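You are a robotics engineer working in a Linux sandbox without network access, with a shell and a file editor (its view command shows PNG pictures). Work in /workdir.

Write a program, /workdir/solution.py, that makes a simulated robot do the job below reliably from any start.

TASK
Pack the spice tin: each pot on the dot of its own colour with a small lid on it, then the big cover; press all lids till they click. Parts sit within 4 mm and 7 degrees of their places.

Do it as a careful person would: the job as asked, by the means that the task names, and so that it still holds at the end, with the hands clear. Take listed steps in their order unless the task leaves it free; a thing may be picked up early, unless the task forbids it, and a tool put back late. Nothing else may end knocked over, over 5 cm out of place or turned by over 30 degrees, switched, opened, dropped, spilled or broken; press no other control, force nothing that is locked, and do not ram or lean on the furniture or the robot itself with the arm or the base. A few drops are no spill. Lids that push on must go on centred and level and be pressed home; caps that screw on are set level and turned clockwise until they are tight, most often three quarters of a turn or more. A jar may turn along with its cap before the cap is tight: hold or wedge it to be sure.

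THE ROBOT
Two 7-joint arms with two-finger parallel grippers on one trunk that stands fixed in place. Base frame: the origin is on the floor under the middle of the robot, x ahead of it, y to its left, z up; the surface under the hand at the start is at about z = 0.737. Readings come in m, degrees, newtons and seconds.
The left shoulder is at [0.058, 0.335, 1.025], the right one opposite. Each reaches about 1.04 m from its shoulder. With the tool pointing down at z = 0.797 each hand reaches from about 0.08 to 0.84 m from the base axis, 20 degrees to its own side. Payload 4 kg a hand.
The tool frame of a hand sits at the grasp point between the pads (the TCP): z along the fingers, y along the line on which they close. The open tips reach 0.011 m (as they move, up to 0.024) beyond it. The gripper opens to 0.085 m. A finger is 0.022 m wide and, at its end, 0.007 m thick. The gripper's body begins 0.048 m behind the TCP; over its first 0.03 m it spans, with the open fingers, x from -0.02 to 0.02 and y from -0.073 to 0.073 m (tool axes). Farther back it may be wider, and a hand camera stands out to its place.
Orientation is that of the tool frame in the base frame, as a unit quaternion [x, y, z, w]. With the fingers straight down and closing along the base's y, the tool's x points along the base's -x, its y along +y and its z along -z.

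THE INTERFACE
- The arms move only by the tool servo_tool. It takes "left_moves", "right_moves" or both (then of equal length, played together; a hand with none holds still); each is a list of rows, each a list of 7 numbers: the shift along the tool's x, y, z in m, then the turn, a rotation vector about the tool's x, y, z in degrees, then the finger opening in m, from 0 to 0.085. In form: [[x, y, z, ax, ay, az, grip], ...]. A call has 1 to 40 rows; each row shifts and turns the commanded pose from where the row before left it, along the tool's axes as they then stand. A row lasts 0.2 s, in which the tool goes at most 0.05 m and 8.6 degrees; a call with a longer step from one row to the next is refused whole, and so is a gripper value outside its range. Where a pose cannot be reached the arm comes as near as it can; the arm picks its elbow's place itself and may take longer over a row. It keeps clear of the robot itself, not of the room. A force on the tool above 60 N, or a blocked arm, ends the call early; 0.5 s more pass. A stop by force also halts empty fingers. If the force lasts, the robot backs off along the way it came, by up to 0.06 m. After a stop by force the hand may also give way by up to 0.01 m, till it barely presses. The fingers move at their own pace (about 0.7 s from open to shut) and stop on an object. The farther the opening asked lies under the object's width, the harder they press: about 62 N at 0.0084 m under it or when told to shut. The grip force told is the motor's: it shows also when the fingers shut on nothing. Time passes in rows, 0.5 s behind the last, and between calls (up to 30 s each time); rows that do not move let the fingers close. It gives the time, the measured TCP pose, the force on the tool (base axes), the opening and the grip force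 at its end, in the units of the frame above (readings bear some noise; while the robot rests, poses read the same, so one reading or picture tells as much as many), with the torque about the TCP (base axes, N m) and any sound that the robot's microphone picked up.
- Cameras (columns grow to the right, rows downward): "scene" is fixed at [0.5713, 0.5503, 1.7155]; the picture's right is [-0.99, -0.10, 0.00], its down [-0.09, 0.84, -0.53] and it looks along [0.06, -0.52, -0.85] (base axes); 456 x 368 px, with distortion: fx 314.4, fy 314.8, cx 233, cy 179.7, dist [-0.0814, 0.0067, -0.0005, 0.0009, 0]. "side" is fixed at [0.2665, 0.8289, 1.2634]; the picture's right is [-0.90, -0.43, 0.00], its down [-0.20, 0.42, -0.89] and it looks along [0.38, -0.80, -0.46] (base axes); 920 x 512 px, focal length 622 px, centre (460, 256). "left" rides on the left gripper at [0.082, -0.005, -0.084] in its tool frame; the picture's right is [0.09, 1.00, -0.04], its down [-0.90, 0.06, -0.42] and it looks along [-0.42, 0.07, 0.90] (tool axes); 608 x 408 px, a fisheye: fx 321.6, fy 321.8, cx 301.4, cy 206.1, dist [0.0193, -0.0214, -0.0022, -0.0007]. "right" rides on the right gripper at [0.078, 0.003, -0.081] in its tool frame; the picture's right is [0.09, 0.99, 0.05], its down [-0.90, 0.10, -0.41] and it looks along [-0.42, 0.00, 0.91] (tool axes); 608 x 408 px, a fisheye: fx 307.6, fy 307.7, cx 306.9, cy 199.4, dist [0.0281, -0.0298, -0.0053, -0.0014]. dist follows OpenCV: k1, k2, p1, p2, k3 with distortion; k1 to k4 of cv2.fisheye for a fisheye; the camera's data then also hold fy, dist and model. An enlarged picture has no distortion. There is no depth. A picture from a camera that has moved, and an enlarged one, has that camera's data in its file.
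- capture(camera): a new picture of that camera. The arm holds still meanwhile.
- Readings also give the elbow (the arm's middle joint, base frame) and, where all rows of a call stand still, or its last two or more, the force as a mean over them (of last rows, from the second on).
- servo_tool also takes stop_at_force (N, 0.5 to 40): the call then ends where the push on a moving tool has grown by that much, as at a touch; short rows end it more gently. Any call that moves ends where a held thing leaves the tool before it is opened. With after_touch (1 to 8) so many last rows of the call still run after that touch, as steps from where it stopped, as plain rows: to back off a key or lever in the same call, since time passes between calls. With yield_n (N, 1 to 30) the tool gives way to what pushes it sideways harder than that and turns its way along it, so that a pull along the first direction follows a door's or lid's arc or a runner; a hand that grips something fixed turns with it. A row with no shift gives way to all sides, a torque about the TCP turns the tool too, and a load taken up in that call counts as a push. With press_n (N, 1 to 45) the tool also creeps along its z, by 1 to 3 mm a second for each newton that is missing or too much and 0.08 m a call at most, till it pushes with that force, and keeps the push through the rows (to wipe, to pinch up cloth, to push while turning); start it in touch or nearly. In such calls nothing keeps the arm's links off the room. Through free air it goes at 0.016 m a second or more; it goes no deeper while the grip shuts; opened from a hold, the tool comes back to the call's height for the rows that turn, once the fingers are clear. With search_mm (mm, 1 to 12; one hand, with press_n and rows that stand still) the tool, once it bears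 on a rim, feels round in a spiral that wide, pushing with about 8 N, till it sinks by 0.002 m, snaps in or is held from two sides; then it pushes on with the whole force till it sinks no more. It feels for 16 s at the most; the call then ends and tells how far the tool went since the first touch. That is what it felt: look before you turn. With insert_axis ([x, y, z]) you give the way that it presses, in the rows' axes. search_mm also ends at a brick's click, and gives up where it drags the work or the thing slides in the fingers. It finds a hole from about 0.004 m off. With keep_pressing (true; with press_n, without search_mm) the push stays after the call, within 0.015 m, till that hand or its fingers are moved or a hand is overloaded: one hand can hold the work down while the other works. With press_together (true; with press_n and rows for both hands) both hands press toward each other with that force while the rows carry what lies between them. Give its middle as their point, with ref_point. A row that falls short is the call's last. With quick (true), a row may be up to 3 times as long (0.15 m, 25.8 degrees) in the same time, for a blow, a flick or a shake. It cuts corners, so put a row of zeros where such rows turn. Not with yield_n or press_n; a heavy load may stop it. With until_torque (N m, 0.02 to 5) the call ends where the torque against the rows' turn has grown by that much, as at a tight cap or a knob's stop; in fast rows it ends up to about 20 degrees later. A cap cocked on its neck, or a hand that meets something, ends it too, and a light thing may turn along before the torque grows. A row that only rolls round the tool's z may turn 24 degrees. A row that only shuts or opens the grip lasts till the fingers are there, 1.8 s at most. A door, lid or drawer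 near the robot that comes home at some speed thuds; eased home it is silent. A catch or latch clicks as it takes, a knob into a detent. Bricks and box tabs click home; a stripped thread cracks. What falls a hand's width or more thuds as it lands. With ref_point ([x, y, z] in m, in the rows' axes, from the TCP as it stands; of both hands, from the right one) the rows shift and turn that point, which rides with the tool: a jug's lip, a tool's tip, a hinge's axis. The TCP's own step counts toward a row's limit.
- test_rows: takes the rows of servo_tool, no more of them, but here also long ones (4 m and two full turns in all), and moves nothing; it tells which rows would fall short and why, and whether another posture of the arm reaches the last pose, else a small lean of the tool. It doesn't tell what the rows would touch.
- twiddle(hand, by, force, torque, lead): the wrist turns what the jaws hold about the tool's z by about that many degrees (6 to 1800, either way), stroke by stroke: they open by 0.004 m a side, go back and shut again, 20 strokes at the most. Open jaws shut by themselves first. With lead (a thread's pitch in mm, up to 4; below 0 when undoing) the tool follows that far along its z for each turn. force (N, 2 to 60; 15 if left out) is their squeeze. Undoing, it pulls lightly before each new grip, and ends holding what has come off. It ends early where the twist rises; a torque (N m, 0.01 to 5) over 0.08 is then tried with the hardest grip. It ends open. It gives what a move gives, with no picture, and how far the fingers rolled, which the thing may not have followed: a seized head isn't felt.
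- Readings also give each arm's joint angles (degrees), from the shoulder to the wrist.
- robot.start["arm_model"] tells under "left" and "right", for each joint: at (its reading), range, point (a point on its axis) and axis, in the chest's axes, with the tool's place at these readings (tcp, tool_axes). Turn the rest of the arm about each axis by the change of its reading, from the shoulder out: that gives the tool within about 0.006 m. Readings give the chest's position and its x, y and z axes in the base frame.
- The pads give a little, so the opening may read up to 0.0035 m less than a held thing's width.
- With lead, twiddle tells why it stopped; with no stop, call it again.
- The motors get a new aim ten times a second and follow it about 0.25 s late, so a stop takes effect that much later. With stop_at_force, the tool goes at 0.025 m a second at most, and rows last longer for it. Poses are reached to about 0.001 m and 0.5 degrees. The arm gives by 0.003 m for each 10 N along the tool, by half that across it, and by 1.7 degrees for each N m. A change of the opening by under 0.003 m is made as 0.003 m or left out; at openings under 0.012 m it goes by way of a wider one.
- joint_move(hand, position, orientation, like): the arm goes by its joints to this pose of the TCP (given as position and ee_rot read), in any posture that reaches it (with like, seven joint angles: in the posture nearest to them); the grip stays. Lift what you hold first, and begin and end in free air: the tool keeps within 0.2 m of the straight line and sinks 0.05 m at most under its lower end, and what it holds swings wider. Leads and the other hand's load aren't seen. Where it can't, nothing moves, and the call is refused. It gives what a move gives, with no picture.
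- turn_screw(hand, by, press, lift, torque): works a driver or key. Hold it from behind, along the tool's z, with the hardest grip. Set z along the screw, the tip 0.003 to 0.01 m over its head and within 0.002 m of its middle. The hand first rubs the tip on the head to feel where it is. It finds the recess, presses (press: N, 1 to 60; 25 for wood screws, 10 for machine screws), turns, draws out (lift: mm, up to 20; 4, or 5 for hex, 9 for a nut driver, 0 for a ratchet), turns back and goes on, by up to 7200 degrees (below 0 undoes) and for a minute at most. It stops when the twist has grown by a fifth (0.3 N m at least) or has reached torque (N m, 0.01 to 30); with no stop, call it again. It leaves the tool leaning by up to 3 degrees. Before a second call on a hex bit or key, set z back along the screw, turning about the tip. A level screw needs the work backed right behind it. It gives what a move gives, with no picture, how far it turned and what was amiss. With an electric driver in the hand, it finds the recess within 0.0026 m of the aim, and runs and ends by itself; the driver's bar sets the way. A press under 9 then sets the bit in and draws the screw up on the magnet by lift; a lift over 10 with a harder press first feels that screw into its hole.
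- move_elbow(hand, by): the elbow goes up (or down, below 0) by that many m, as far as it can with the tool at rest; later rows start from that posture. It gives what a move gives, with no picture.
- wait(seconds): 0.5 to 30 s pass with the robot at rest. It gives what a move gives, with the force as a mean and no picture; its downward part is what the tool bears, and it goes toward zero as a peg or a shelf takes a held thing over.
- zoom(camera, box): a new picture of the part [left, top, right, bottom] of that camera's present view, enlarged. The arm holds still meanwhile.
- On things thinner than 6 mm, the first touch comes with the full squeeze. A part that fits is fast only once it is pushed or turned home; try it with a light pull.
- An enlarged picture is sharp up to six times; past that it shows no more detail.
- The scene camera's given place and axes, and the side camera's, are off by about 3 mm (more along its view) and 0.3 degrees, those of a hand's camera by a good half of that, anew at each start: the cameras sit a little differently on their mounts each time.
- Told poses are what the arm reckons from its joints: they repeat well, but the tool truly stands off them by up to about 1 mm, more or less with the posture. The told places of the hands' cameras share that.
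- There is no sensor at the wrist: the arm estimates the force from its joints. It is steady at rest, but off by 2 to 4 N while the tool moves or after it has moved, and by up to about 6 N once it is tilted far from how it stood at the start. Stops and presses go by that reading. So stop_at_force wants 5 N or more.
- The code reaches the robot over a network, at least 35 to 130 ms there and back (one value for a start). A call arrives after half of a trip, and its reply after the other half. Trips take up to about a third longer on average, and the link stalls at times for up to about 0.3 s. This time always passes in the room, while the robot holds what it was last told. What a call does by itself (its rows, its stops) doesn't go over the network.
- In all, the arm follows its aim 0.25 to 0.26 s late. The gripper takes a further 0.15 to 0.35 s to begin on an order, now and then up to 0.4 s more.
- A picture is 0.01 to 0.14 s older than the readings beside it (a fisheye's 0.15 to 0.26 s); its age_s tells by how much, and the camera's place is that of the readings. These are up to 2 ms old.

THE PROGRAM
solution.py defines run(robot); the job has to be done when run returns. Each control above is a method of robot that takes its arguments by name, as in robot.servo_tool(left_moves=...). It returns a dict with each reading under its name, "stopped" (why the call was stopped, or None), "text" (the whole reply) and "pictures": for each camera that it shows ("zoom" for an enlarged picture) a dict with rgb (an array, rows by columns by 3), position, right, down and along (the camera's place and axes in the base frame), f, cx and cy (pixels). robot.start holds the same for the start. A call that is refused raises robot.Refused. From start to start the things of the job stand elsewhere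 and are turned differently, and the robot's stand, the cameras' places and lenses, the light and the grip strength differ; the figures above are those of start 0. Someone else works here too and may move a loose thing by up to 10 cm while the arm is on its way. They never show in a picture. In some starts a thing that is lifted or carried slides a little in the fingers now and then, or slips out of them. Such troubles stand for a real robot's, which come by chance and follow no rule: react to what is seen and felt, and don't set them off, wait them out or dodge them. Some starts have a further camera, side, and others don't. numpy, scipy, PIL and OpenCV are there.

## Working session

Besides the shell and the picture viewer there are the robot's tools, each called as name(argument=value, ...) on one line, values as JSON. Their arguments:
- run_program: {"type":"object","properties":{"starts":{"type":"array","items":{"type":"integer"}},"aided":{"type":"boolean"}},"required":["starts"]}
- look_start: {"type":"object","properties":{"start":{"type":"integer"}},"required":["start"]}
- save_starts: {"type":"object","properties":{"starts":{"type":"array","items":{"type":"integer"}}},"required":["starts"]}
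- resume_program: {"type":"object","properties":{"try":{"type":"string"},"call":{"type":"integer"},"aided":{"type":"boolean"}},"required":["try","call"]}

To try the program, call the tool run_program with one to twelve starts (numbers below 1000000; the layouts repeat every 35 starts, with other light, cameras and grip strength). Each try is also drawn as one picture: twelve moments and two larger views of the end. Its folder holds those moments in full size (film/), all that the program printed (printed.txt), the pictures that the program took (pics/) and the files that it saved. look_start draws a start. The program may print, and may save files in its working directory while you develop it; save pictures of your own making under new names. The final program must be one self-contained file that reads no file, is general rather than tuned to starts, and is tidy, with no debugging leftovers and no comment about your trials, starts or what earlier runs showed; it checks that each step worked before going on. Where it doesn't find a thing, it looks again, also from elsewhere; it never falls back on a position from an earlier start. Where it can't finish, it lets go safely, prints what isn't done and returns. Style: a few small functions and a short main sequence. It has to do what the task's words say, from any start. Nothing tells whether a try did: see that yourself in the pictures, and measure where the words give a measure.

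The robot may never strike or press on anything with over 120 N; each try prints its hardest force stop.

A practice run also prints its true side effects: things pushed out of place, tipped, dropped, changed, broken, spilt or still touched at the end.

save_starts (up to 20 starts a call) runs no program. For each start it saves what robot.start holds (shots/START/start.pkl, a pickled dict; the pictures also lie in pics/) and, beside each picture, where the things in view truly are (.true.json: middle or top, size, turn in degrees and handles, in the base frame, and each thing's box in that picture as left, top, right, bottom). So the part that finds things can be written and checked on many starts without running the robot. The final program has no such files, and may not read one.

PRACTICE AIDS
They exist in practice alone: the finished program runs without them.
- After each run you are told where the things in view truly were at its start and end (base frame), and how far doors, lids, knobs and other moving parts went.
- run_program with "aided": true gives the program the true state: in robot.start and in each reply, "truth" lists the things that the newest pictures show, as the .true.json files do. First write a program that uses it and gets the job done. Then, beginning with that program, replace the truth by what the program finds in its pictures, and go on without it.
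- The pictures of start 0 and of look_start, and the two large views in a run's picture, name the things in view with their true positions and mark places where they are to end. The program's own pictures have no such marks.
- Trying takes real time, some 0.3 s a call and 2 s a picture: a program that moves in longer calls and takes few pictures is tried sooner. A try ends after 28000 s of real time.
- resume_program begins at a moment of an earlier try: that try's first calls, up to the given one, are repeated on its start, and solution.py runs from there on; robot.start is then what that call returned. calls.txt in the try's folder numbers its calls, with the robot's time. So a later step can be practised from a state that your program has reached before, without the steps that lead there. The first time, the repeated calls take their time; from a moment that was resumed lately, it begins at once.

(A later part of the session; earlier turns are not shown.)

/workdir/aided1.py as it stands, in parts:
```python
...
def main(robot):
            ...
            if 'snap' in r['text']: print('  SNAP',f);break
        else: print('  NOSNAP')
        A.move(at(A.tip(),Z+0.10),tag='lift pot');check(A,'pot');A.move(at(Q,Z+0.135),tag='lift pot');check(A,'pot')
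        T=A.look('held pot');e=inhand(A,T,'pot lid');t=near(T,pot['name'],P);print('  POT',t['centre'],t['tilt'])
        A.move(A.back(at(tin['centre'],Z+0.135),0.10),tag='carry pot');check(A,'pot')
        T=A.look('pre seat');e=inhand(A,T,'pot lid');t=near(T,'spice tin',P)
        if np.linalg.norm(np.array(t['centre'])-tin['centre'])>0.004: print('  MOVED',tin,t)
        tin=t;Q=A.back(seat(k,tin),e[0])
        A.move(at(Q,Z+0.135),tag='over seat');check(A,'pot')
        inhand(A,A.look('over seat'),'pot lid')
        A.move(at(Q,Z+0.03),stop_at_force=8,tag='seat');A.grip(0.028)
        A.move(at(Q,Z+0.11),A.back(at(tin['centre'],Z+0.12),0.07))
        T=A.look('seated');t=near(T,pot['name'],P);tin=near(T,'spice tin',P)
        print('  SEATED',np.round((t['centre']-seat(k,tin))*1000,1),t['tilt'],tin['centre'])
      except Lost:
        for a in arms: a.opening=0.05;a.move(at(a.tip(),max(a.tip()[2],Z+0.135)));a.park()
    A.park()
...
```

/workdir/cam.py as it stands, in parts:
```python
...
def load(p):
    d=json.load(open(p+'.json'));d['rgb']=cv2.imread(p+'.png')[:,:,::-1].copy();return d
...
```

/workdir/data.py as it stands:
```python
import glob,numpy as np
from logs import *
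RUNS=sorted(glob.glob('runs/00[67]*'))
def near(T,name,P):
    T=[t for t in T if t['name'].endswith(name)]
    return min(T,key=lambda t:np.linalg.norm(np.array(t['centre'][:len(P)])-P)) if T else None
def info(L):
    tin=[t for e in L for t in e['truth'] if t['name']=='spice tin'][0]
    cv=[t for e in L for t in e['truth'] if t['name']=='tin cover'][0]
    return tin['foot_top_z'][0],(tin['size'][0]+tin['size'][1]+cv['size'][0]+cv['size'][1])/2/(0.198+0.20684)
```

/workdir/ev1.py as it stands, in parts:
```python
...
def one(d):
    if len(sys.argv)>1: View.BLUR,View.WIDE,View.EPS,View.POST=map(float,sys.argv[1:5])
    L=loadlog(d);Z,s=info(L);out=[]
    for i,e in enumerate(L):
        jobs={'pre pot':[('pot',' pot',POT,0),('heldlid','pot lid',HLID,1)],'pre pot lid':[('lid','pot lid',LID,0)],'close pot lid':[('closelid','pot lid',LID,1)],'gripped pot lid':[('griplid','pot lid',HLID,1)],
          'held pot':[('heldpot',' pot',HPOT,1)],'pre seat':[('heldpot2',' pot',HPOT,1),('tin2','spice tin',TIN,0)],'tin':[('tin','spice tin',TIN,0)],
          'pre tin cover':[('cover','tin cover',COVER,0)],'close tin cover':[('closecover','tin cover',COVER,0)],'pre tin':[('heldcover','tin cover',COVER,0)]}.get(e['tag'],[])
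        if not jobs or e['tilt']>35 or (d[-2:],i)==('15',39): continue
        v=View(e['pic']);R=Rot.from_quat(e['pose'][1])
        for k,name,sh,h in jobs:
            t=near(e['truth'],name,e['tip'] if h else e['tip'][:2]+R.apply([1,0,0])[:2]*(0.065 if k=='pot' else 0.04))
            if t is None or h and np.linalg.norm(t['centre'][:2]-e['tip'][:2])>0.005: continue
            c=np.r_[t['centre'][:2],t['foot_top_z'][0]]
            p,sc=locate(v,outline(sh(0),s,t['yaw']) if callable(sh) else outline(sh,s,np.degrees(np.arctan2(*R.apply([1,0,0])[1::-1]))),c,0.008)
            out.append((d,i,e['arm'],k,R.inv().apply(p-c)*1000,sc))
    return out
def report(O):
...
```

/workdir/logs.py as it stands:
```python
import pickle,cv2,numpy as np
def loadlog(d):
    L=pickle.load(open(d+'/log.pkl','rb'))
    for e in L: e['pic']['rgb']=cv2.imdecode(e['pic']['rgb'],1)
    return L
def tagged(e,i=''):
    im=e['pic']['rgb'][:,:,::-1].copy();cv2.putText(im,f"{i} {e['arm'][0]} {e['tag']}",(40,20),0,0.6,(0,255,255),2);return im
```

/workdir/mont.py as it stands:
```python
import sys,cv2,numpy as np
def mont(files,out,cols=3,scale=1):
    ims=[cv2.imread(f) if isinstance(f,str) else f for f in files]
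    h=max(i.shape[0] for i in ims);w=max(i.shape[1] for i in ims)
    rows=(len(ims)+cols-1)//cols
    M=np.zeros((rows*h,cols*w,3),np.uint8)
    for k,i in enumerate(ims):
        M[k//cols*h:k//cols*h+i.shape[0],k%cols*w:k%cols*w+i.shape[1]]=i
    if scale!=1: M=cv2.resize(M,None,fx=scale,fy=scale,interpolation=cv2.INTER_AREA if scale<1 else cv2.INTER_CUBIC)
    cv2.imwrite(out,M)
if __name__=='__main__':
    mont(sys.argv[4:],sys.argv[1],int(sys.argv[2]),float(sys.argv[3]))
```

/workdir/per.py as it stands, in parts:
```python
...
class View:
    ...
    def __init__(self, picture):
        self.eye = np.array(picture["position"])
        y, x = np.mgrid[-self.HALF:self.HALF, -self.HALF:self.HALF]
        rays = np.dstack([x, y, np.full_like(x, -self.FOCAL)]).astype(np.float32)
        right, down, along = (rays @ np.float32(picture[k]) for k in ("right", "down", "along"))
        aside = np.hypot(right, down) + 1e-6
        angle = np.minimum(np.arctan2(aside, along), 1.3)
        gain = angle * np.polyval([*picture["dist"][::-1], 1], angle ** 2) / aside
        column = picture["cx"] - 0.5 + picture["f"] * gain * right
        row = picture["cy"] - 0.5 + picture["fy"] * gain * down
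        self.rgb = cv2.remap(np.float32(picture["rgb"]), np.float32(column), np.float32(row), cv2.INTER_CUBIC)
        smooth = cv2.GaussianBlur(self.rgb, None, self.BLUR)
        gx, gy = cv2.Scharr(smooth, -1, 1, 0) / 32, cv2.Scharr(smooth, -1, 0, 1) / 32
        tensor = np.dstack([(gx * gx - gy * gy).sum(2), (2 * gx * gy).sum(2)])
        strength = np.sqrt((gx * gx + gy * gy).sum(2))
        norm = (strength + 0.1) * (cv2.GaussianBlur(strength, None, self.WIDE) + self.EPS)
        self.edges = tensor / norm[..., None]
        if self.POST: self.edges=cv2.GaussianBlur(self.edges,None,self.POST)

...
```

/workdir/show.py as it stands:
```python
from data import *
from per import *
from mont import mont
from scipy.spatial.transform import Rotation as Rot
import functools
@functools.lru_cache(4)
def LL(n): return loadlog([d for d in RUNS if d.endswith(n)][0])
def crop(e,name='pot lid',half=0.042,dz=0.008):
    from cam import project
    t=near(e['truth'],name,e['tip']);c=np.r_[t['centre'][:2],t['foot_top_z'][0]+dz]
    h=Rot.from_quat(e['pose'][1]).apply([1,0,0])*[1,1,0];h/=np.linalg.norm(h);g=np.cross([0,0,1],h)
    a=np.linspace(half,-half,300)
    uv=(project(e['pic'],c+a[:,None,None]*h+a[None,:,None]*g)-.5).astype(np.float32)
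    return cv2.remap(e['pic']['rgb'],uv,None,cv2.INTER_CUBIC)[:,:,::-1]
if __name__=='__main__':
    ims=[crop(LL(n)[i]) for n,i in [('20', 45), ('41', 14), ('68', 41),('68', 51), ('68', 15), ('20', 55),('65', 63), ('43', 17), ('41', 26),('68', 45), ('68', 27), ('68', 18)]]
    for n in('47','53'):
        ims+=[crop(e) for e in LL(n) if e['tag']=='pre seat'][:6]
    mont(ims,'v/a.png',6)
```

View /workdir/v/a.png

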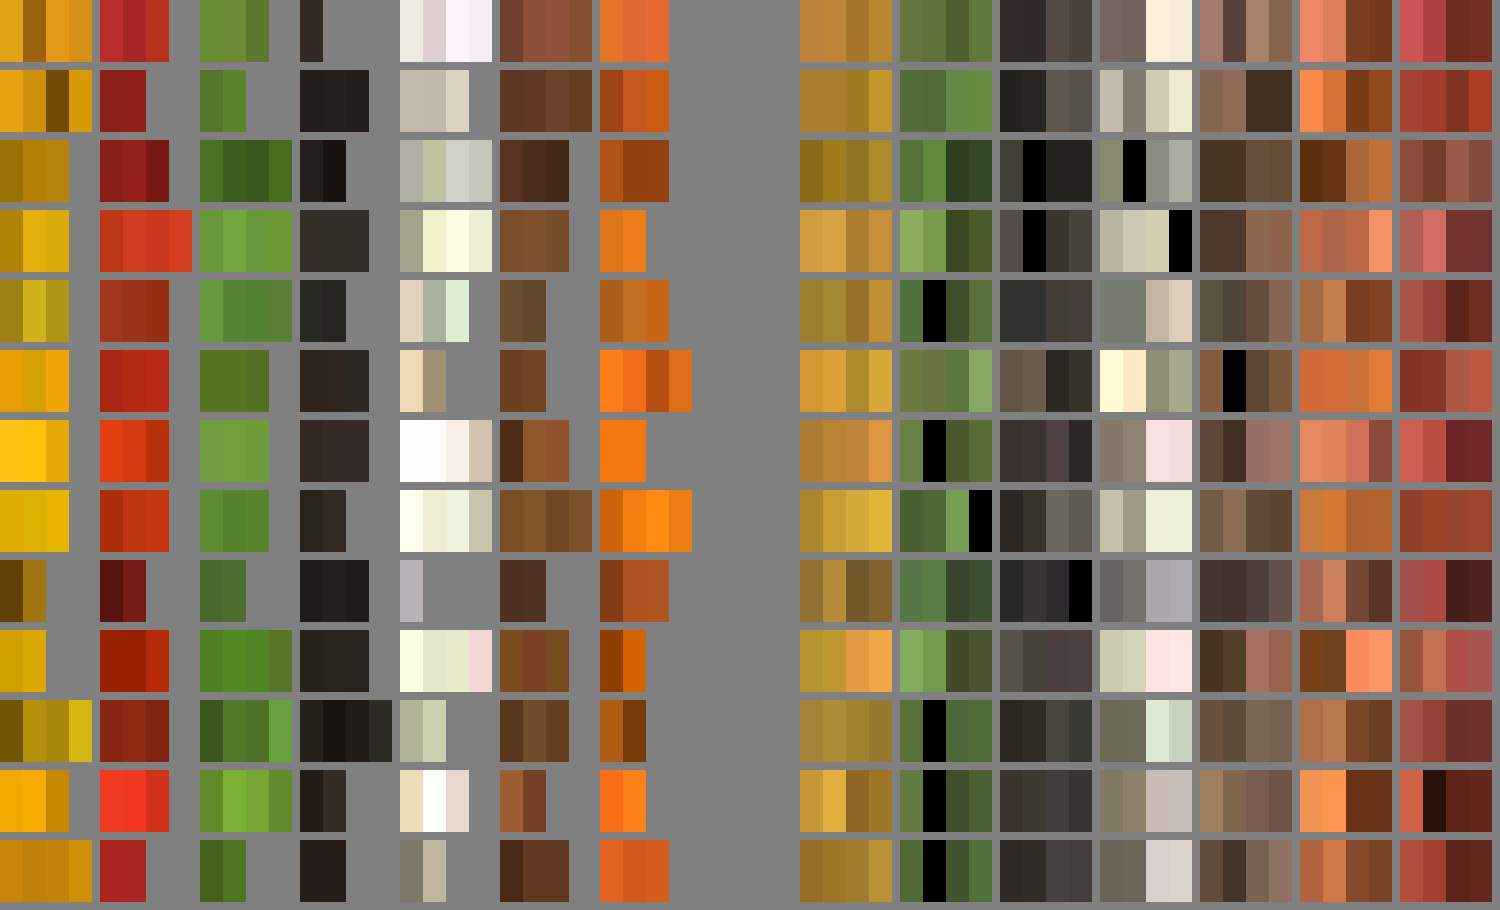

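```bash
cd /workdir && cat > rep3.py <<'E'
import pickle,numpy as np,itertools
O=pickle.load(open('v/O3.pkl','rb'))
ORDER=['turmeric','coriander','mustard','salt','cumin','lentil','chilli']
np.set_printoptions(precision=2,suppress=True,linewidth=200)
def f1(c):
    l=np.log(np.maximum(c,0)+20);return np.array([l[0]-l[1],l[1]-l[2],l.mean()])
def f2(c):
    c=np.maximum(c,0)+10;m=c.max();return np.array([(c[0]-c[1])/m,(c[1]-c[2])/m,np.log(m)])
for f in(f1,f2):
    P=np.array([[np.mean([f(c) for sc,a,c in sorted(p[n],key=lambda x:-x[0])[:1]],0) for n in ORDER] for p,d in O])
    D=np.array([[[f(c) for c in d[j]] for j in(0,2)] for p,d in O])
    P-=P.mean(1,keepdims=True);D-=D.mean(2,keepdims=True)
    print(np.c_[P.mean(0),P.std(0),D.mean((0,1)),D.std((0,1))])
    for w in([1,1,.2],[1,1,.3],[1,.7,.3],[1,1,.5]):
        res=[]
        for i,j in itertools.combinations(range(7),2):
            dp=(P[:,i]-P[:,j])*w;dd=((D[:,:,i]-D[:,:,j])*w).reshape(-1,3)
            cs=(dp@dd.T)/(dp.mean(0)@dd.mean(0))
            res.append((round(1/cs.std(),1),round(cs.min(),2),ORDER[i],ORDER[j]))
        print(w,str(sorted(res)[:5]).replace('np.float64',''))
E
python3 rep3.py
```

```text
[[-0.04  1.09  0.01  0.02  0.2   0.13  0.04  0.48  0.1   0.02  0.05  0.04]
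 [-0.62  0.18  0.04  0.04  0.1   0.08 -0.41  0.18 -0.11  0.02  0.06  0.19]
 [-0.22 -0.57 -0.55  0.02  0.11  0.09 -0.16 -0.25 -0.37  0.01  0.04  0.21]
 [-0.29 -0.56  0.81  0.04  0.13  0.16 -0.19 -0.23  0.51  0.02  0.05  0.26]
 [ 0.07 -0.24 -0.15  0.02  0.04  0.14  0.   -0.14 -0.06  0.03  0.02  0.22]
 [ 0.32  0.37  0.05  0.04  0.12  0.15  0.28  0.11  0.05  0.04  0.08  0.23]
 [ 0.78 -0.26 -0.21  0.06  0.17  0.12  0.43 -0.16 -0.11  0.06  0.04  0.23]]
[1, 1, 0.2] [((2.8), (0.38), 'cumin', 'lentil'), ((3.0), (0.24), 'salt', 'cumin'), ((3.4), (0.51), 'salt', 'lentil'), ((3.8), (0.52), 'mustard', 'salt'), ((3.9), (0.59), 'mustard', 'lentil')]
[1, 1, 0.3] [((2.7), (0.14), 'salt', 'cumin'), ((2.9), (0.38), 'cumin', 'lentil'), ((3.3), (0.49), 'salt', 'lentil'), ((3.8), (0.51), 'mustard', 'salt'), ((4.0), (0.54), 'turmeric', 'lentil')]
[1, 0.7, 0.3] [((2.8), (0.13), 'salt', 'cumin'), ((3.4), (0.39), 'cumin', 'lentil'), ((3.7), (0.5), 'salt', 'lentil'), ((3.8), (0.51), 'mustard', 'salt'), ((3.9), (0.4), 'lentil', 'chilli')]
[1, 1, 0.5] [((2.3), (-0.03), 'salt', 'cumin'), ((2.8), (0.41), 'salt', 'lentil'), ((3.0), (0.39), 'cumin', 'lentil'), ((3.1), (0.09), 'mustard', 'cumin'), ((3.7), (0.5), 'mustard', 'salt')]
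[[ 0.01  0.35  0.33  0.02  0.02  0.16  0.06  0.24  0.28  0.01  0.03  0.04]
 [-0.52  0.3  -0.05  0.02  0.04  0.11 -0.37  0.22 -0.16  0.02  0.04  0.21]
 [-0.12 -0.22 -1.03  0.02  0.02  0.11 -0.12 -0.14 -0.65  0.01  0.02  0.23]
 [-0.21 -0.22  0.42  0.03  0.04  0.15 -0.15 -0.12  0.31  0.02  0.03  0.25]
 [ 0.11 -0.06 -0.24  0.02  0.02  0.15  0.03 -0.07 -0.14  0.03  0.01  0.23]
 [ 0.25  0.05  0.37  0.03  0.03  0.14  0.23  0.01  0.27  0.03  0.03  0.21]
 [ 0.47 -0.2   0.2   0.02  0.04  0.11  0.32 -0.13  0.1   0.04  0.02  0.23]]
[1, 1, 0.2] [((3.2), (0.21), 'salt', 'cumin'), ((3.9), (0.53), 'mustard', 'salt'), ((4.7), (0.45), 'lentil', 'chilli'), ((5.1), (0.4), 'cumin', 'lentil'), ((5.7), (0.52), 'mustard', 'cumin')]
[1, 1, 0.3] [((2.7), (0.06), 'salt', 'cumin'), ((3.4), (0.15), 'mustard', 'cumin'), ((3.7), (0.23), 'cumin', 'lentil'), ((3.9), (0.51), 'mustard', 'salt'), ((4.3), (0.31), 'lentil', 'chilli')]
[1, 0.7, 0.3] [((2.8), (0.05), 'salt', 'cumin'), ((3.0), (-0.07), 'lentil', 'chilli'), ((3.1), (0.07), 'mustard', 'cumin'), ((3.4), (0.1), 'cumin', 'lentil'), ((3.9), (0.51), 'mustard', 'salt')]
[1, 1, 0.5] [((2.0), (-0.36), 'mustard', 'cumin'), ((2.0), (-0.28), 'salt', 'cumin'), ((2.1), (-0.3), 'cumin', 'lentil'), ((3.2), (-0.08), 'lentil', 'chilli'), ((3.2), (0.2), 'cumin', 'chilli')]
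```

```bash
cd /workdir && export OMP_NUM_THREADS=1 OPENBLAS_NUM_THREADS=1 && python3 - <<'E'
from show import *
ims=[]
for n in('38','47'):
    ims+=[tagged(e) for e in LL(n) if e['tag'] in('close tin cover','over tin','done')]
mont(ims,'v/b.png',3)
E
```

```text
(no output)
```

View /workdir/v/b.png

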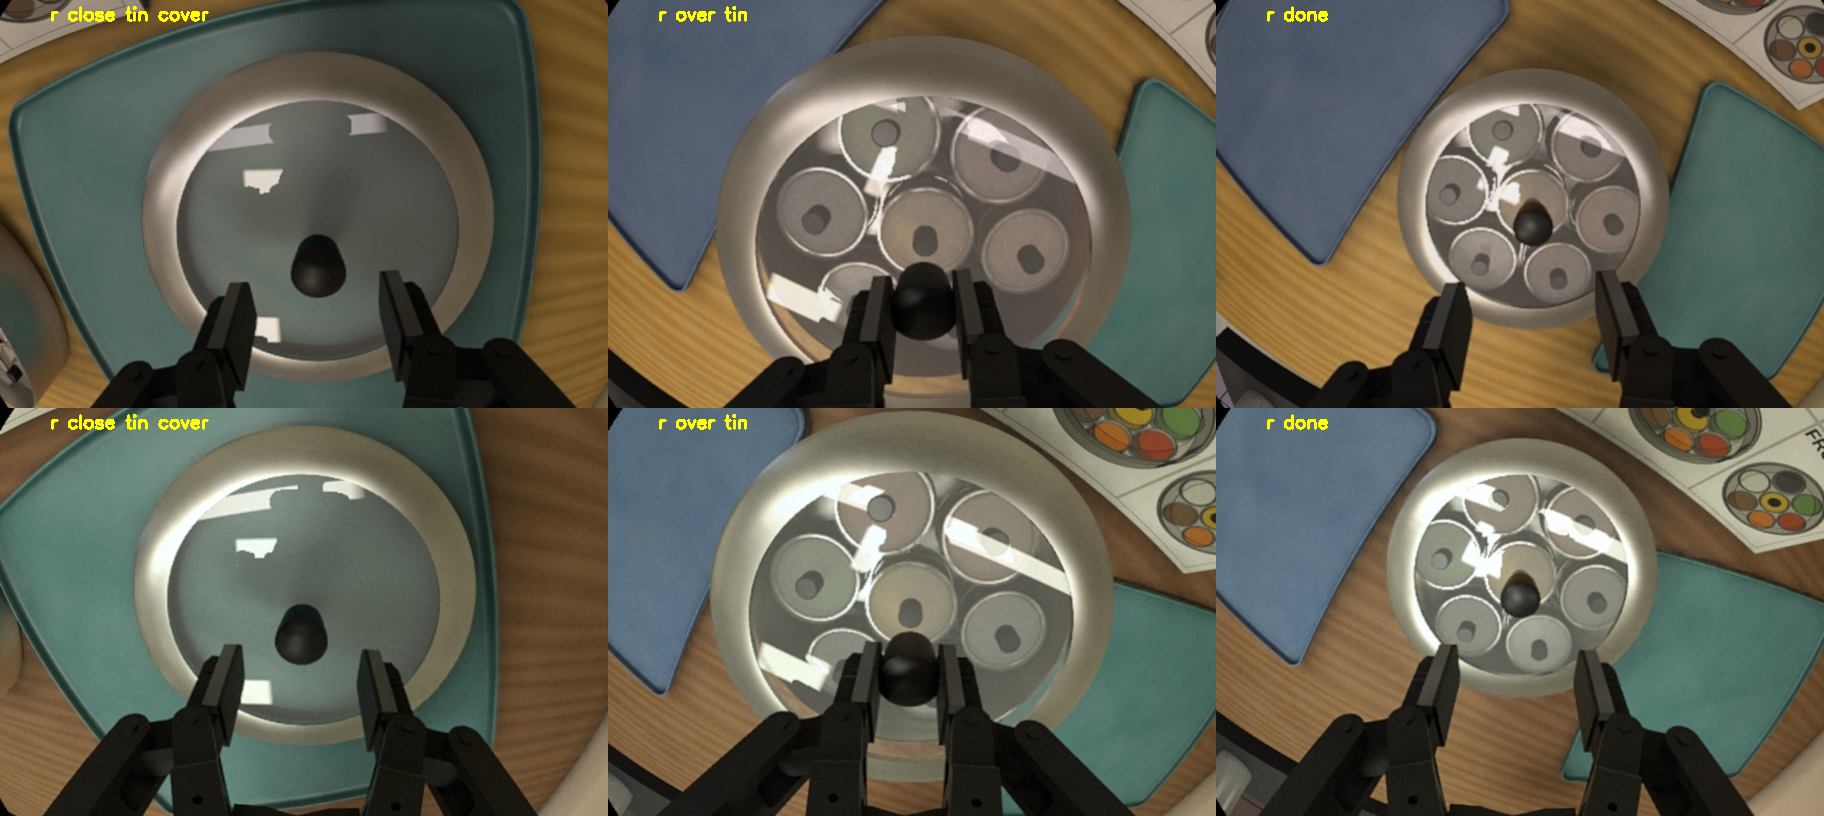

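```bash
cd /workdir && cat > main.py <<'E'
"""Packs the spice tin.

Each pot gets a small lid, which is pressed till it clicks, and is then carried by the lid's
knob to the dot of its colour. The cover goes on last. All parts are round, so they are found
by matching circles to the edges in the pictures of the hand cameras. A held part and its goal
are measured in one picture, so that the error of the camera's mounting cancels.
"""
from collections import namedtuple

import cv2
import numpy as np
from scipy.optimize import linear_sum_assignment
from scipy.spatial.transform import Rotation

UP = np.array([0.0, 0.0, 1.0])
NOMINAL_TABLE = 0.74                      # where the search for the table's height begins
CLEARANCE = 0.088                         # over the table; higher than anything that stands on it
FINGERTIP = np.array([-0.003, 0, 0.024])  # in the tool frame
HAND_LENGTH = 0.333                       # from the wrist to the fingertips
WRIST_NEAR, WRIST_FAR = 0.29, 0.70        # the wrist's level range from the shoulder
SURVEY = [(0.45, 0.36, 5), (0.68, 0.38, 25), (0.68, 0.12, 25), (0.45, 0.12, 5)]  # x, |y|, lean
SURVEY_SHIFTS = [(0, 0), (-0.08, 0.07), (0.02, -0.09)]
ATTEMPTS = 5


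class Mishap(Exception):
    """A step did not work out."""


def at_height(point, z):
    return np.array([point[0], point[1], z])


def apart(a, b):
    return np.hypot(a[0] - b[0], a[1] - b[1])


def toward(degrees):
    return np.array([np.cos(np.radians(degrees)), np.sin(np.radians(degrees)), 0.0])


# ---------------------------------------------------------------- the parts, in mm at scale 1

def arc(radius, height, span=360, facing=0):
    """Points of a level arc, as rows of x, y, z and the direction of its normal."""
    angle = np.radians(facing + span * (np.arange(40) - 19.5) / 40)
    return np.c_[radius * np.cos(angle), radius * np.sin(angle), np.full(40, height), angle]


# arcs: its edges; held: those that show beside the fingers; knob: the height of the knob's foot
Kind = namedtuple("Kind", "name arcs held knob opening", defaults=[None] * 3)
Thing = namedtuple("Thing", "kind place score colour")

LID = Kind("small lid", [arc(29.1, 8), arc(7, 10), arc(7, 22.2)],
           [arc(28.9, 8, 200), arc(24.6, 5.5, 200), arc(7, 10.5, 110), arc(7, 22.2, 110, 180)],
           10, 0.030)
CLOSED_POT = Kind("closed pot", [arc(28.7, 40), arc(26.4, 40), arc(7, 44.3), arc(7, 56.5)],
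                  [arc(28.7, 40, 200), arc(26.5, 40, 200), arc(7, 44.3, 110), arc(7, 56.5, 110, 180)],
                  44.3, 0.028)
OPEN_POT = Kind("open pot", [arc(28.8, 40.3), arc(26.4, 40.3)])
COVER = Kind("cover", [arc(79.3, 14), arc(103.4, 11)], [arc(79.6, 14, 260), arc(103.8, 11, 260)], 16, 0.046)
TIN_RIM = [arc(96.7, 66.5, 120, facing) for facing in (0, 120, 240)]
EMPTY_SEAT = [arc(16.9, 0), arc(26.4, 0)]
SEATS = [3.5 * UP] + [3.5 * UP + 64 * toward(angle) for angle in range(0, 360, 60)]


# ---------------------------------------------------------------- seeing

class View:
    """A hand camera's picture, redrawn as if looking straight down: level circles stay round."""
    FOCAL, HALF = 320, 450

    def __init__(self, picture):
        self.eye = np.array(picture["position"])
        y, x = np.mgrid[-self.HALF:self.HALF, -self.HALF:self.HALF]
        rays = np.float32(np.dstack([x, y, np.full_like(x, -self.FOCAL)]))
        right, down, along = (rays @ np.float32(picture[axis]) for axis in ("right", "down", "along"))
        aside = np.hypot(right, down) + 1e-6
        angle = np.minimum(np.arctan2(aside, along), 1.3)
        gain = angle * np.polyval([*picture["dist"][::-1], 1], angle ** 2) / aside
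        source = np.dstack([picture["cx"] + picture["f"] * gain * right, picture["cy"] + picture["fy"] * gain * down])
        self.rgb = cv2.remap(np.float32(picture["rgb"]), np.float32(source - 0.5), None, cv2.INTER_CUBIC)
        self.edges = self.edge_field(self.rgb)

    @staticmethod
    def edge_field(rgb):
        """Cosine and sine of twice each edge's direction, weighted by how much it stands out."""
        smooth = cv2.GaussianBlur(rgb, None, 0.8)
        gx, gy = cv2.Scharr(smooth, -1, 1, 0) / 32, cv2.Scharr(smooth, -1, 0, 1) / 32
        strength = np.sqrt((gx * gx + gy * gy).sum(2))
        norm = (strength + 0.1) * (cv2.GaussianBlur(strength, None, 3) + 1)
        field = np.dstack([(gx * gx - gy * gy).sum(2) / norm, (2 * gx * gy).sum(2) / norm])
        return cv2.GaussianBlur(field, None, 0.7)

    def sample(self, image, points):
        ray = np.float32(points - self.eye)
        return cv2.remap(image, self.HALF - self.FOCAL * ray[..., :2] / ray[..., 2:], None, cv2.INTER_LINEAR)

    def scores(self, shape, places):
        """How well the shape fits at each place: about 1 or more where it is, near 0 elsewhere."""
        normals = np.c_[np.cos(2 * shape[:, 3]), np.sin(2 * shape[:, 3])] / len(shape)
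        batches = np.array_split(np.reshape(places, (-1, 1, 3)), len(places) // 1000 + 1)
        return np.concatenate([np.tensordot(self.sample(self.edges, batch + shape[:, :3]), normals)
                               for batch in batches])

    def fit(self, shape, place, reach=0.003, rise=0.006):
        """The score and the place of the best fit near a place; its size tells its height."""
        for step in (0.001, 0.0004, 0.00015):
            across = np.arange(-reach, reach + step / 2, step)
            offsets = np.stack(np.meshgrid(across, across, np.arange(-rise, rise + step, 3 * step)), -1)
            sight = (self.eye - place) / (self.eye - place)[2]
            places = place + offsets.reshape(-1, 3) @ np.array([[1, 0, 0], [0, 1, 0], sight])
            scores = self.scores(shape, places)
            place, reach, rise = places[scores.argmax()], 0.8 * step, 2.4 * step
        return scores.max(), place

    def guesses(self, shape, z, count):
        """The places at height z where the first circle of the shape fits best."""
        per_metre = self.FOCAL / (self.eye[2] - z - shape[0, 2])
        radius = np.hypot(*shape[0, :2]) * per_metre
        y, x = np.mgrid[-int(radius) - 3:int(radius) + 4, -int(radius) - 3:int(radius) + 4]
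        ring = np.exp(2j * np.arctan2(y, x) - (np.hypot(x, y) - radius) ** 2 / 2)
        match = cv2.filter2D(self.edges[..., 0], -1, ring.real) + cv2.filter2D(self.edges[..., 1], -1, ring.imag)
        y, x = np.nonzero(match == cv2.dilate(match, np.ones((21, 21))))
        best = np.argsort(-match[y, x])[:count]
        return [at_height(self.eye[:2] + (pixel - self.HALF) / per_metre, z) for pixel in np.c_[x, y][best]]

    def patch(self, middle, radius):
        disc = np.vstack([arc(r, 0) for r in np.linspace(0.2, 1, 8) * radius])[:, :3]
        return self.sample(self.rgb, (middle + disc)[None])[0]

    def colour(self, middle):
        """Redness, yellowness and, with little weight since shadows change it, brightness."""
        red, green, blue = np.median(self.patch(middle, 0.012), 0).clip(0) + 10
        most = max(red, green, blue)
        return np.array([(red - green) / most, (green - blue) / most, 0.13 * np.log(most)])


class Kit:
    """What is known of the tin and the loose parts."""

    def __init__(self):
        self.scale, self.yaw = 1.0, 0.0
        self.tin = None     # the middle of its foot
        self.colours = []   # of the dots, seat by seat
        self.filled = []    # seats
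        self.things = []

    def shape(self, arcs, yaw=0.0):
        rows = np.vstack(arcs)
        points = Rotation.from_euler("z", yaw, degrees=True).apply(rows[:, :3]) * self.scale / 1000
        return np.c_[points, rows[:, 3] + np.radians(yaw)]

    def tin_shape(self, yaw):
        return self.shape(TIN_RIM + [edge + [*middle, 0] for seat, middle in enumerate(SEATS)
                                     for edge in (CLOSED_POT.arcs if seat in self.filled else EMPTY_SEAT)], yaw)

    def seat(self, seat):
        return self.tin + self.shape([[*SEATS[seat], 0]], self.yaw)[0, :3]

    def knob(self, kind):
        return UP * kind.knob * self.scale / 1000

    def find_tin(self, view, least, rise=0.004):
        """Looks for the tin all over a view, and notes its place and turn if it is there."""
        places = [] if self.tin is None else [self.tin]
        table = places[0][2] if places else NOMINAL_TABLE
        rim = self.shape(TIN_RIM)
        rims = [view.fit(rim, place) for z in np.arange(-rise, rise + 0.001, 0.004)
                for place in view.guesses(rim, table + z, 2)]
        places += [place for _, place in sorted(rims, key=lambda fit: -fit[0])[:round(rise / 0.002)]]
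        yaw = self.yaw
        for turns in (np.arange(-30, 30, 2), np.arange(-1.5, 1.6, 0.5)):
            score, place, yaw = max(((*view.fit(self.tin_shape(yaw + turn), place), yaw + turn)
                                     for place in places for turn in turns), key=lambda fit: fit[0])
            places = [place]
        if score > least:
            self.tin, self.yaw = place, yaw
        return score

    def find(self, view, kind):
        """All parts of a kind of which a view shows every edge."""
        shape, found = self.shape(kind.arcs), []
        for guess in view.guesses(shape, self.tin[2] + 0.003, 30):
            score, place = view.fit(shape, guess)
            if min(view.scores(self.shape([edge]), place)[0] for edge in kind.arcs) > 0.68:
                found.append(Thing(kind, place, score, view.colour(place + 0.03 * UP)))
        return found
E
cat > ev4.py <<'E'
from data import *
from main import *
from multiprocessing import Pool
import time
cv2.setNumThreads(1)
def one(d):
    L=loadlog(d);Z,s=info(L);out=[]
    for i in (2,8,1):
        e=L[i];v=View(e['pic']);k=Kit();t0=time.time()
        sc=k.find_tin(v,0,0.04)
        t=near(L[4]['truth'],'spice tin',[0,0])
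        p=v.eye+(k.tin-v.eye)*s
        out.append(f"{sc:.2f} {np.round((p-[*t['centre'][:2],Z])*1000)} {(k.yaw-t['yaw']+30)%60-30:.1f} {time.time()-t0:.1f}s")
    return d[-2:]+' '+' | '.join(out)
if __name__=='__main__':
    print('\n'.join(Pool(2).map(one,RUNS[:4])))
E
export OMP_NUM_THREADS=1 OPENBLAS_NUM_THREADS=1; time python3 ev4.py
```

```text
15 1.18 [-0. -3. -3.] -0.5 4.9s | 1.57 [ 2.  2. -3.] -0.5 4.8s | 0.19 [  7.  43. -29.] 17.5 4.7s
20 1.44 [-4. -2. -2.] -0.5 5.4s | 1.52 [ 2.  3. -3.] -0.5 4.7s | 0.67 [-5. -7. -1.] 0.0 4.9s
t9 1.53 [ 3.  1. -2.] 0.0 4.8s | 1.45 [ 4.  3. -5.] 0.0 4.6s | 0.84 [ 1. -3. -3.] 0.0 4.9s
36 1.07 [-4. -6. -0.] 0.5 4.8s | 1.50 [-1.  4. -1.] 0.5 4.7s | 0.19 [ 54. 255. -17.] 18.5 5.0s
real	0m31.898s
user	0m59.976s
sys	0m0.620s
```

```bash
cd /workdir && python3 - <<'E'
s=open('main.py').read()
a=s.index('    def find_tin');b=s.index('    def find(self')
s=s[:a]+'''    def find_tin(self, view, least, rise=0.004):
        """Looks for the tin all over a view, and notes its place and turn if it scores enough."""
        rim = self.shape(TIN_RIM)
        places = [view.fit(rim, guess)[1] for z in self.tin[2] + np.arange(-rise, rise + 0.001, 0.004)
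                  for guess in view.guesses(rim, z, 2)]
        places.append(view.fit(self.tin_shape(self.yaw), self.tin, 0.008)[1])
        yaws = self.yaw + np.arange(-30, 30)
        scores = np.array([view.scores(self.tin_shape(yaw), places) for yaw in yaws])
        turn, spot = np.unravel_index(scores.argmax(), scores.shape)
        score, place, yaw = max(((*view.fit(self.tin_shape(yaw), places[spot]), yaw)
                                 for yaw in yaws[turn] + np.arange(-1, 1.1, 0.5)), key=lambda fit: fit[0])
        if score > least:
            self.tin, self.yaw = place, yaw
        return score

'''+s[b:]
s=s.replace("self.tin = None     # the middle of its foot","self.tin = np.array([0.6, 0, NOMINAL_TABLE])     # the middle of its foot")
open('main.py','w').write(s)
E
cat > ev4.py <<'E'
from data import *
from main import *
from multiprocessing import Pool
import time
cv2.setNumThreads(1)
def one(d):
    L=loadlog(d);Z,s=info(L);out=[];res=[]
    for i in (2,8,1):
        e=L[i];v=View(e['pic']);k=Kit();t0=time.time()
        sc=k.find_tin(v,0,0.04)
        t=near(L[4]['truth'],'spice tin',[0,0])
        p=v.eye+(k.tin-v.eye)*s
        out.append(f"{sc:.2f} {np.round((p-[*t['centre'][:2],Z])*1000)} {(k.yaw-t['yaw']+30)%60-30:.1f} {time.time()-t0:.1f}s")
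    print(d[-2:]+' '+' | '.join(out))
    if '007' in d:
      n=0
      for i,e in enumerate(L):
        if e['tag'] in('pre seat','over seat','seated','over tin','tin','pre pot'):
            if e['tag']=='seated': n+=1
            t=near(e['truth'],'spice tin',[0,0]) or t;c=np.r_[t['centre'][:2],Z]
            k=Kit();k.scale=s;k.tin=c+[.003,.002,0];k.yaw=t['yaw']+61;k.filled=list(range(n))
            t0=time.time();sc=k.find_tin(View(e['pic']),0)
            res.append((d,i,e['arm'],e['tag'],Rotation.from_quat(e['pose'][1]).inv().apply(k.tin-c)*1000,sc,k.yaw-60-t['yaw'],time.time()-t0))
    return res
if __name__=='__main__':
    from ev1 import report
    O=sum(Pool(2).map(one,RUNS),[]);report([o for o in O if o[3]!='pre pot']);print(np.std([o[6] for o in O if o[3]!='pre pot']),np.mean([o[7] for o in O]))
    print('false',sorted(round(float(o[5]),2) for o in O if np.linalg.norm(o[4])>12)[-8:])
E
export OMP_NUM_THREADS=1 OPENBLAS_NUM_THREADS=1; time python3 ev4.py
```

```text
t9 1.53 [ 3.  1. -2.] 0.0 1.3s | 1.45 [ 4.  3. -5.] 0.0 1.3s | 0.84 [ 1. -3. -3.] 0.0 1.4s
36 1.07 [-4. -6. -0.] 0.5 1.3s | 1.50 [-1.  4. -1.] 0.5 1.4s | 0.22 [ 94. 347. -16.] -4.5 1.3s
43 1.50 [ 1.  1. -6.] 0.5 1.3s | 1.48 [ 2.  4. -7.] 0.5 1.3s | 0.69 [-0. -2. -5.] 0.0 1.3s
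47 1.45 [ 1.  1. -5.] -0.5 1.3s | 1.57 [-2.  2. -0.] -0.5 1.3s | 0.19 [ 11. 276.   6.] -24.0 1.3s
61 1.20 [-1. -1. -2.] 0.0 1.3s | 1.47 [ 3.  0. -0.] -0.5 1.3s | 0.28 [ 28. 305.  29.] 16.0 1.3s
65 1.32 [-1. -1. -5.] 0.5 1.3s | 1.46 [-3.  3. -2.] 0.5 1.4s | 0.61 [ 1. -4. -5.] 0.5 1.3s
15 1.18 [-0. -3. -3.] -0.5 1.4s | 1.57 [ 2.  2. -3.] -0.5 1.3s | 0.19 [  7.  44. -29.] 17.5 1.3s
20 1.44 [-4. -2. -2.] -0.5 1.4s | 1.52 [ 3.  3. -3.] -0.5 1.4s | 0.53 [-3. -1.  4.] -3.0 1.5s
38 1.43 [-0. -2. -5.] 0.5 1.4s | 1.52 [ 1.  6. -1.] 0.0 1.3s | 0.72 [ 1. -4. -2.] 0.0 1.3s
41 1.46 [-2. -2. -3.] -0.5 1.4s | 1.19 [ 1.  2. -3.] -0.5 1.4s | 0.64 [-1. -6. -4.] -0.5 1.4s
49 1.19 [ 3. -3. -4.] -0.5 1.4s | 1.61 [-1.  1. -4.] -0.5 1.4s | 0.31 [ 15. 247. -29.] 16.5 1.3s
53 1.15 [-1. -1. -2.] -0.5 1.3s | 0.87 [-1.  3. -1.] 0.0 1.4s | 0.60 [-1. -3. -2.] -0.5 1.5s
68 1.51 [ 1.  0. -3.] 0.5 1.5s | 1.34 [ 0.  2. -4.] 0.5 1.5s | 1.08 [ 1. -4. -3.] 0.5 1.5s
cams std [1.16 1.44 2.01] mean [ 0.24 -0.47  1.2 ] max [3.04 3.56 4.7 ]
over seat   70 med [-0.02  0.   -0.05] std [1.   0.91 1.16] max [2.22 3.02 3.11] score [0.44 0.53 1.02] [('47', 69), ('47', 43), ('36', 28)]
over tin    10 med [ 0.15 -0.25 -2.24] std [1.08 0.53 1.62] max [2.28 0.94 3.02] score [0.63 0.64 0.7 ] [('47', 101), ('49', 92), ('53', 85)]
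pre seat    70 med [ 0.34 -0.09  0.54] std [0.6  1.01 1.22] max [1.32 2.74 3.1 ] score [0.75 0.8  0.99] [('38', 85), ('36', 18), ('49', 85)]
seated      70 med [-0.2   0.   -0.13] std [0.7  0.62 0.97] max [2.05 1.74 2.47] score [0.87 1.   1.1 ] [('61', 29), ('53', 47), ('53', 20)]
tin         40 med [-0.01  0.13  0.18] std [1.11 0.44 0.98] max [4.59 1.22 2.98] score [1.16 1.19 1.43] [('49', 4), ('53', 5), ('43', 11)]
0.4415712933384503 0.4251832586346251
false [0.14, 0.14, 0.14, 0.15, 0.16, 0.16, 0.2, 0.21]
real	1m45.342s
user	3m19.135s
sys	0m2.450s
```

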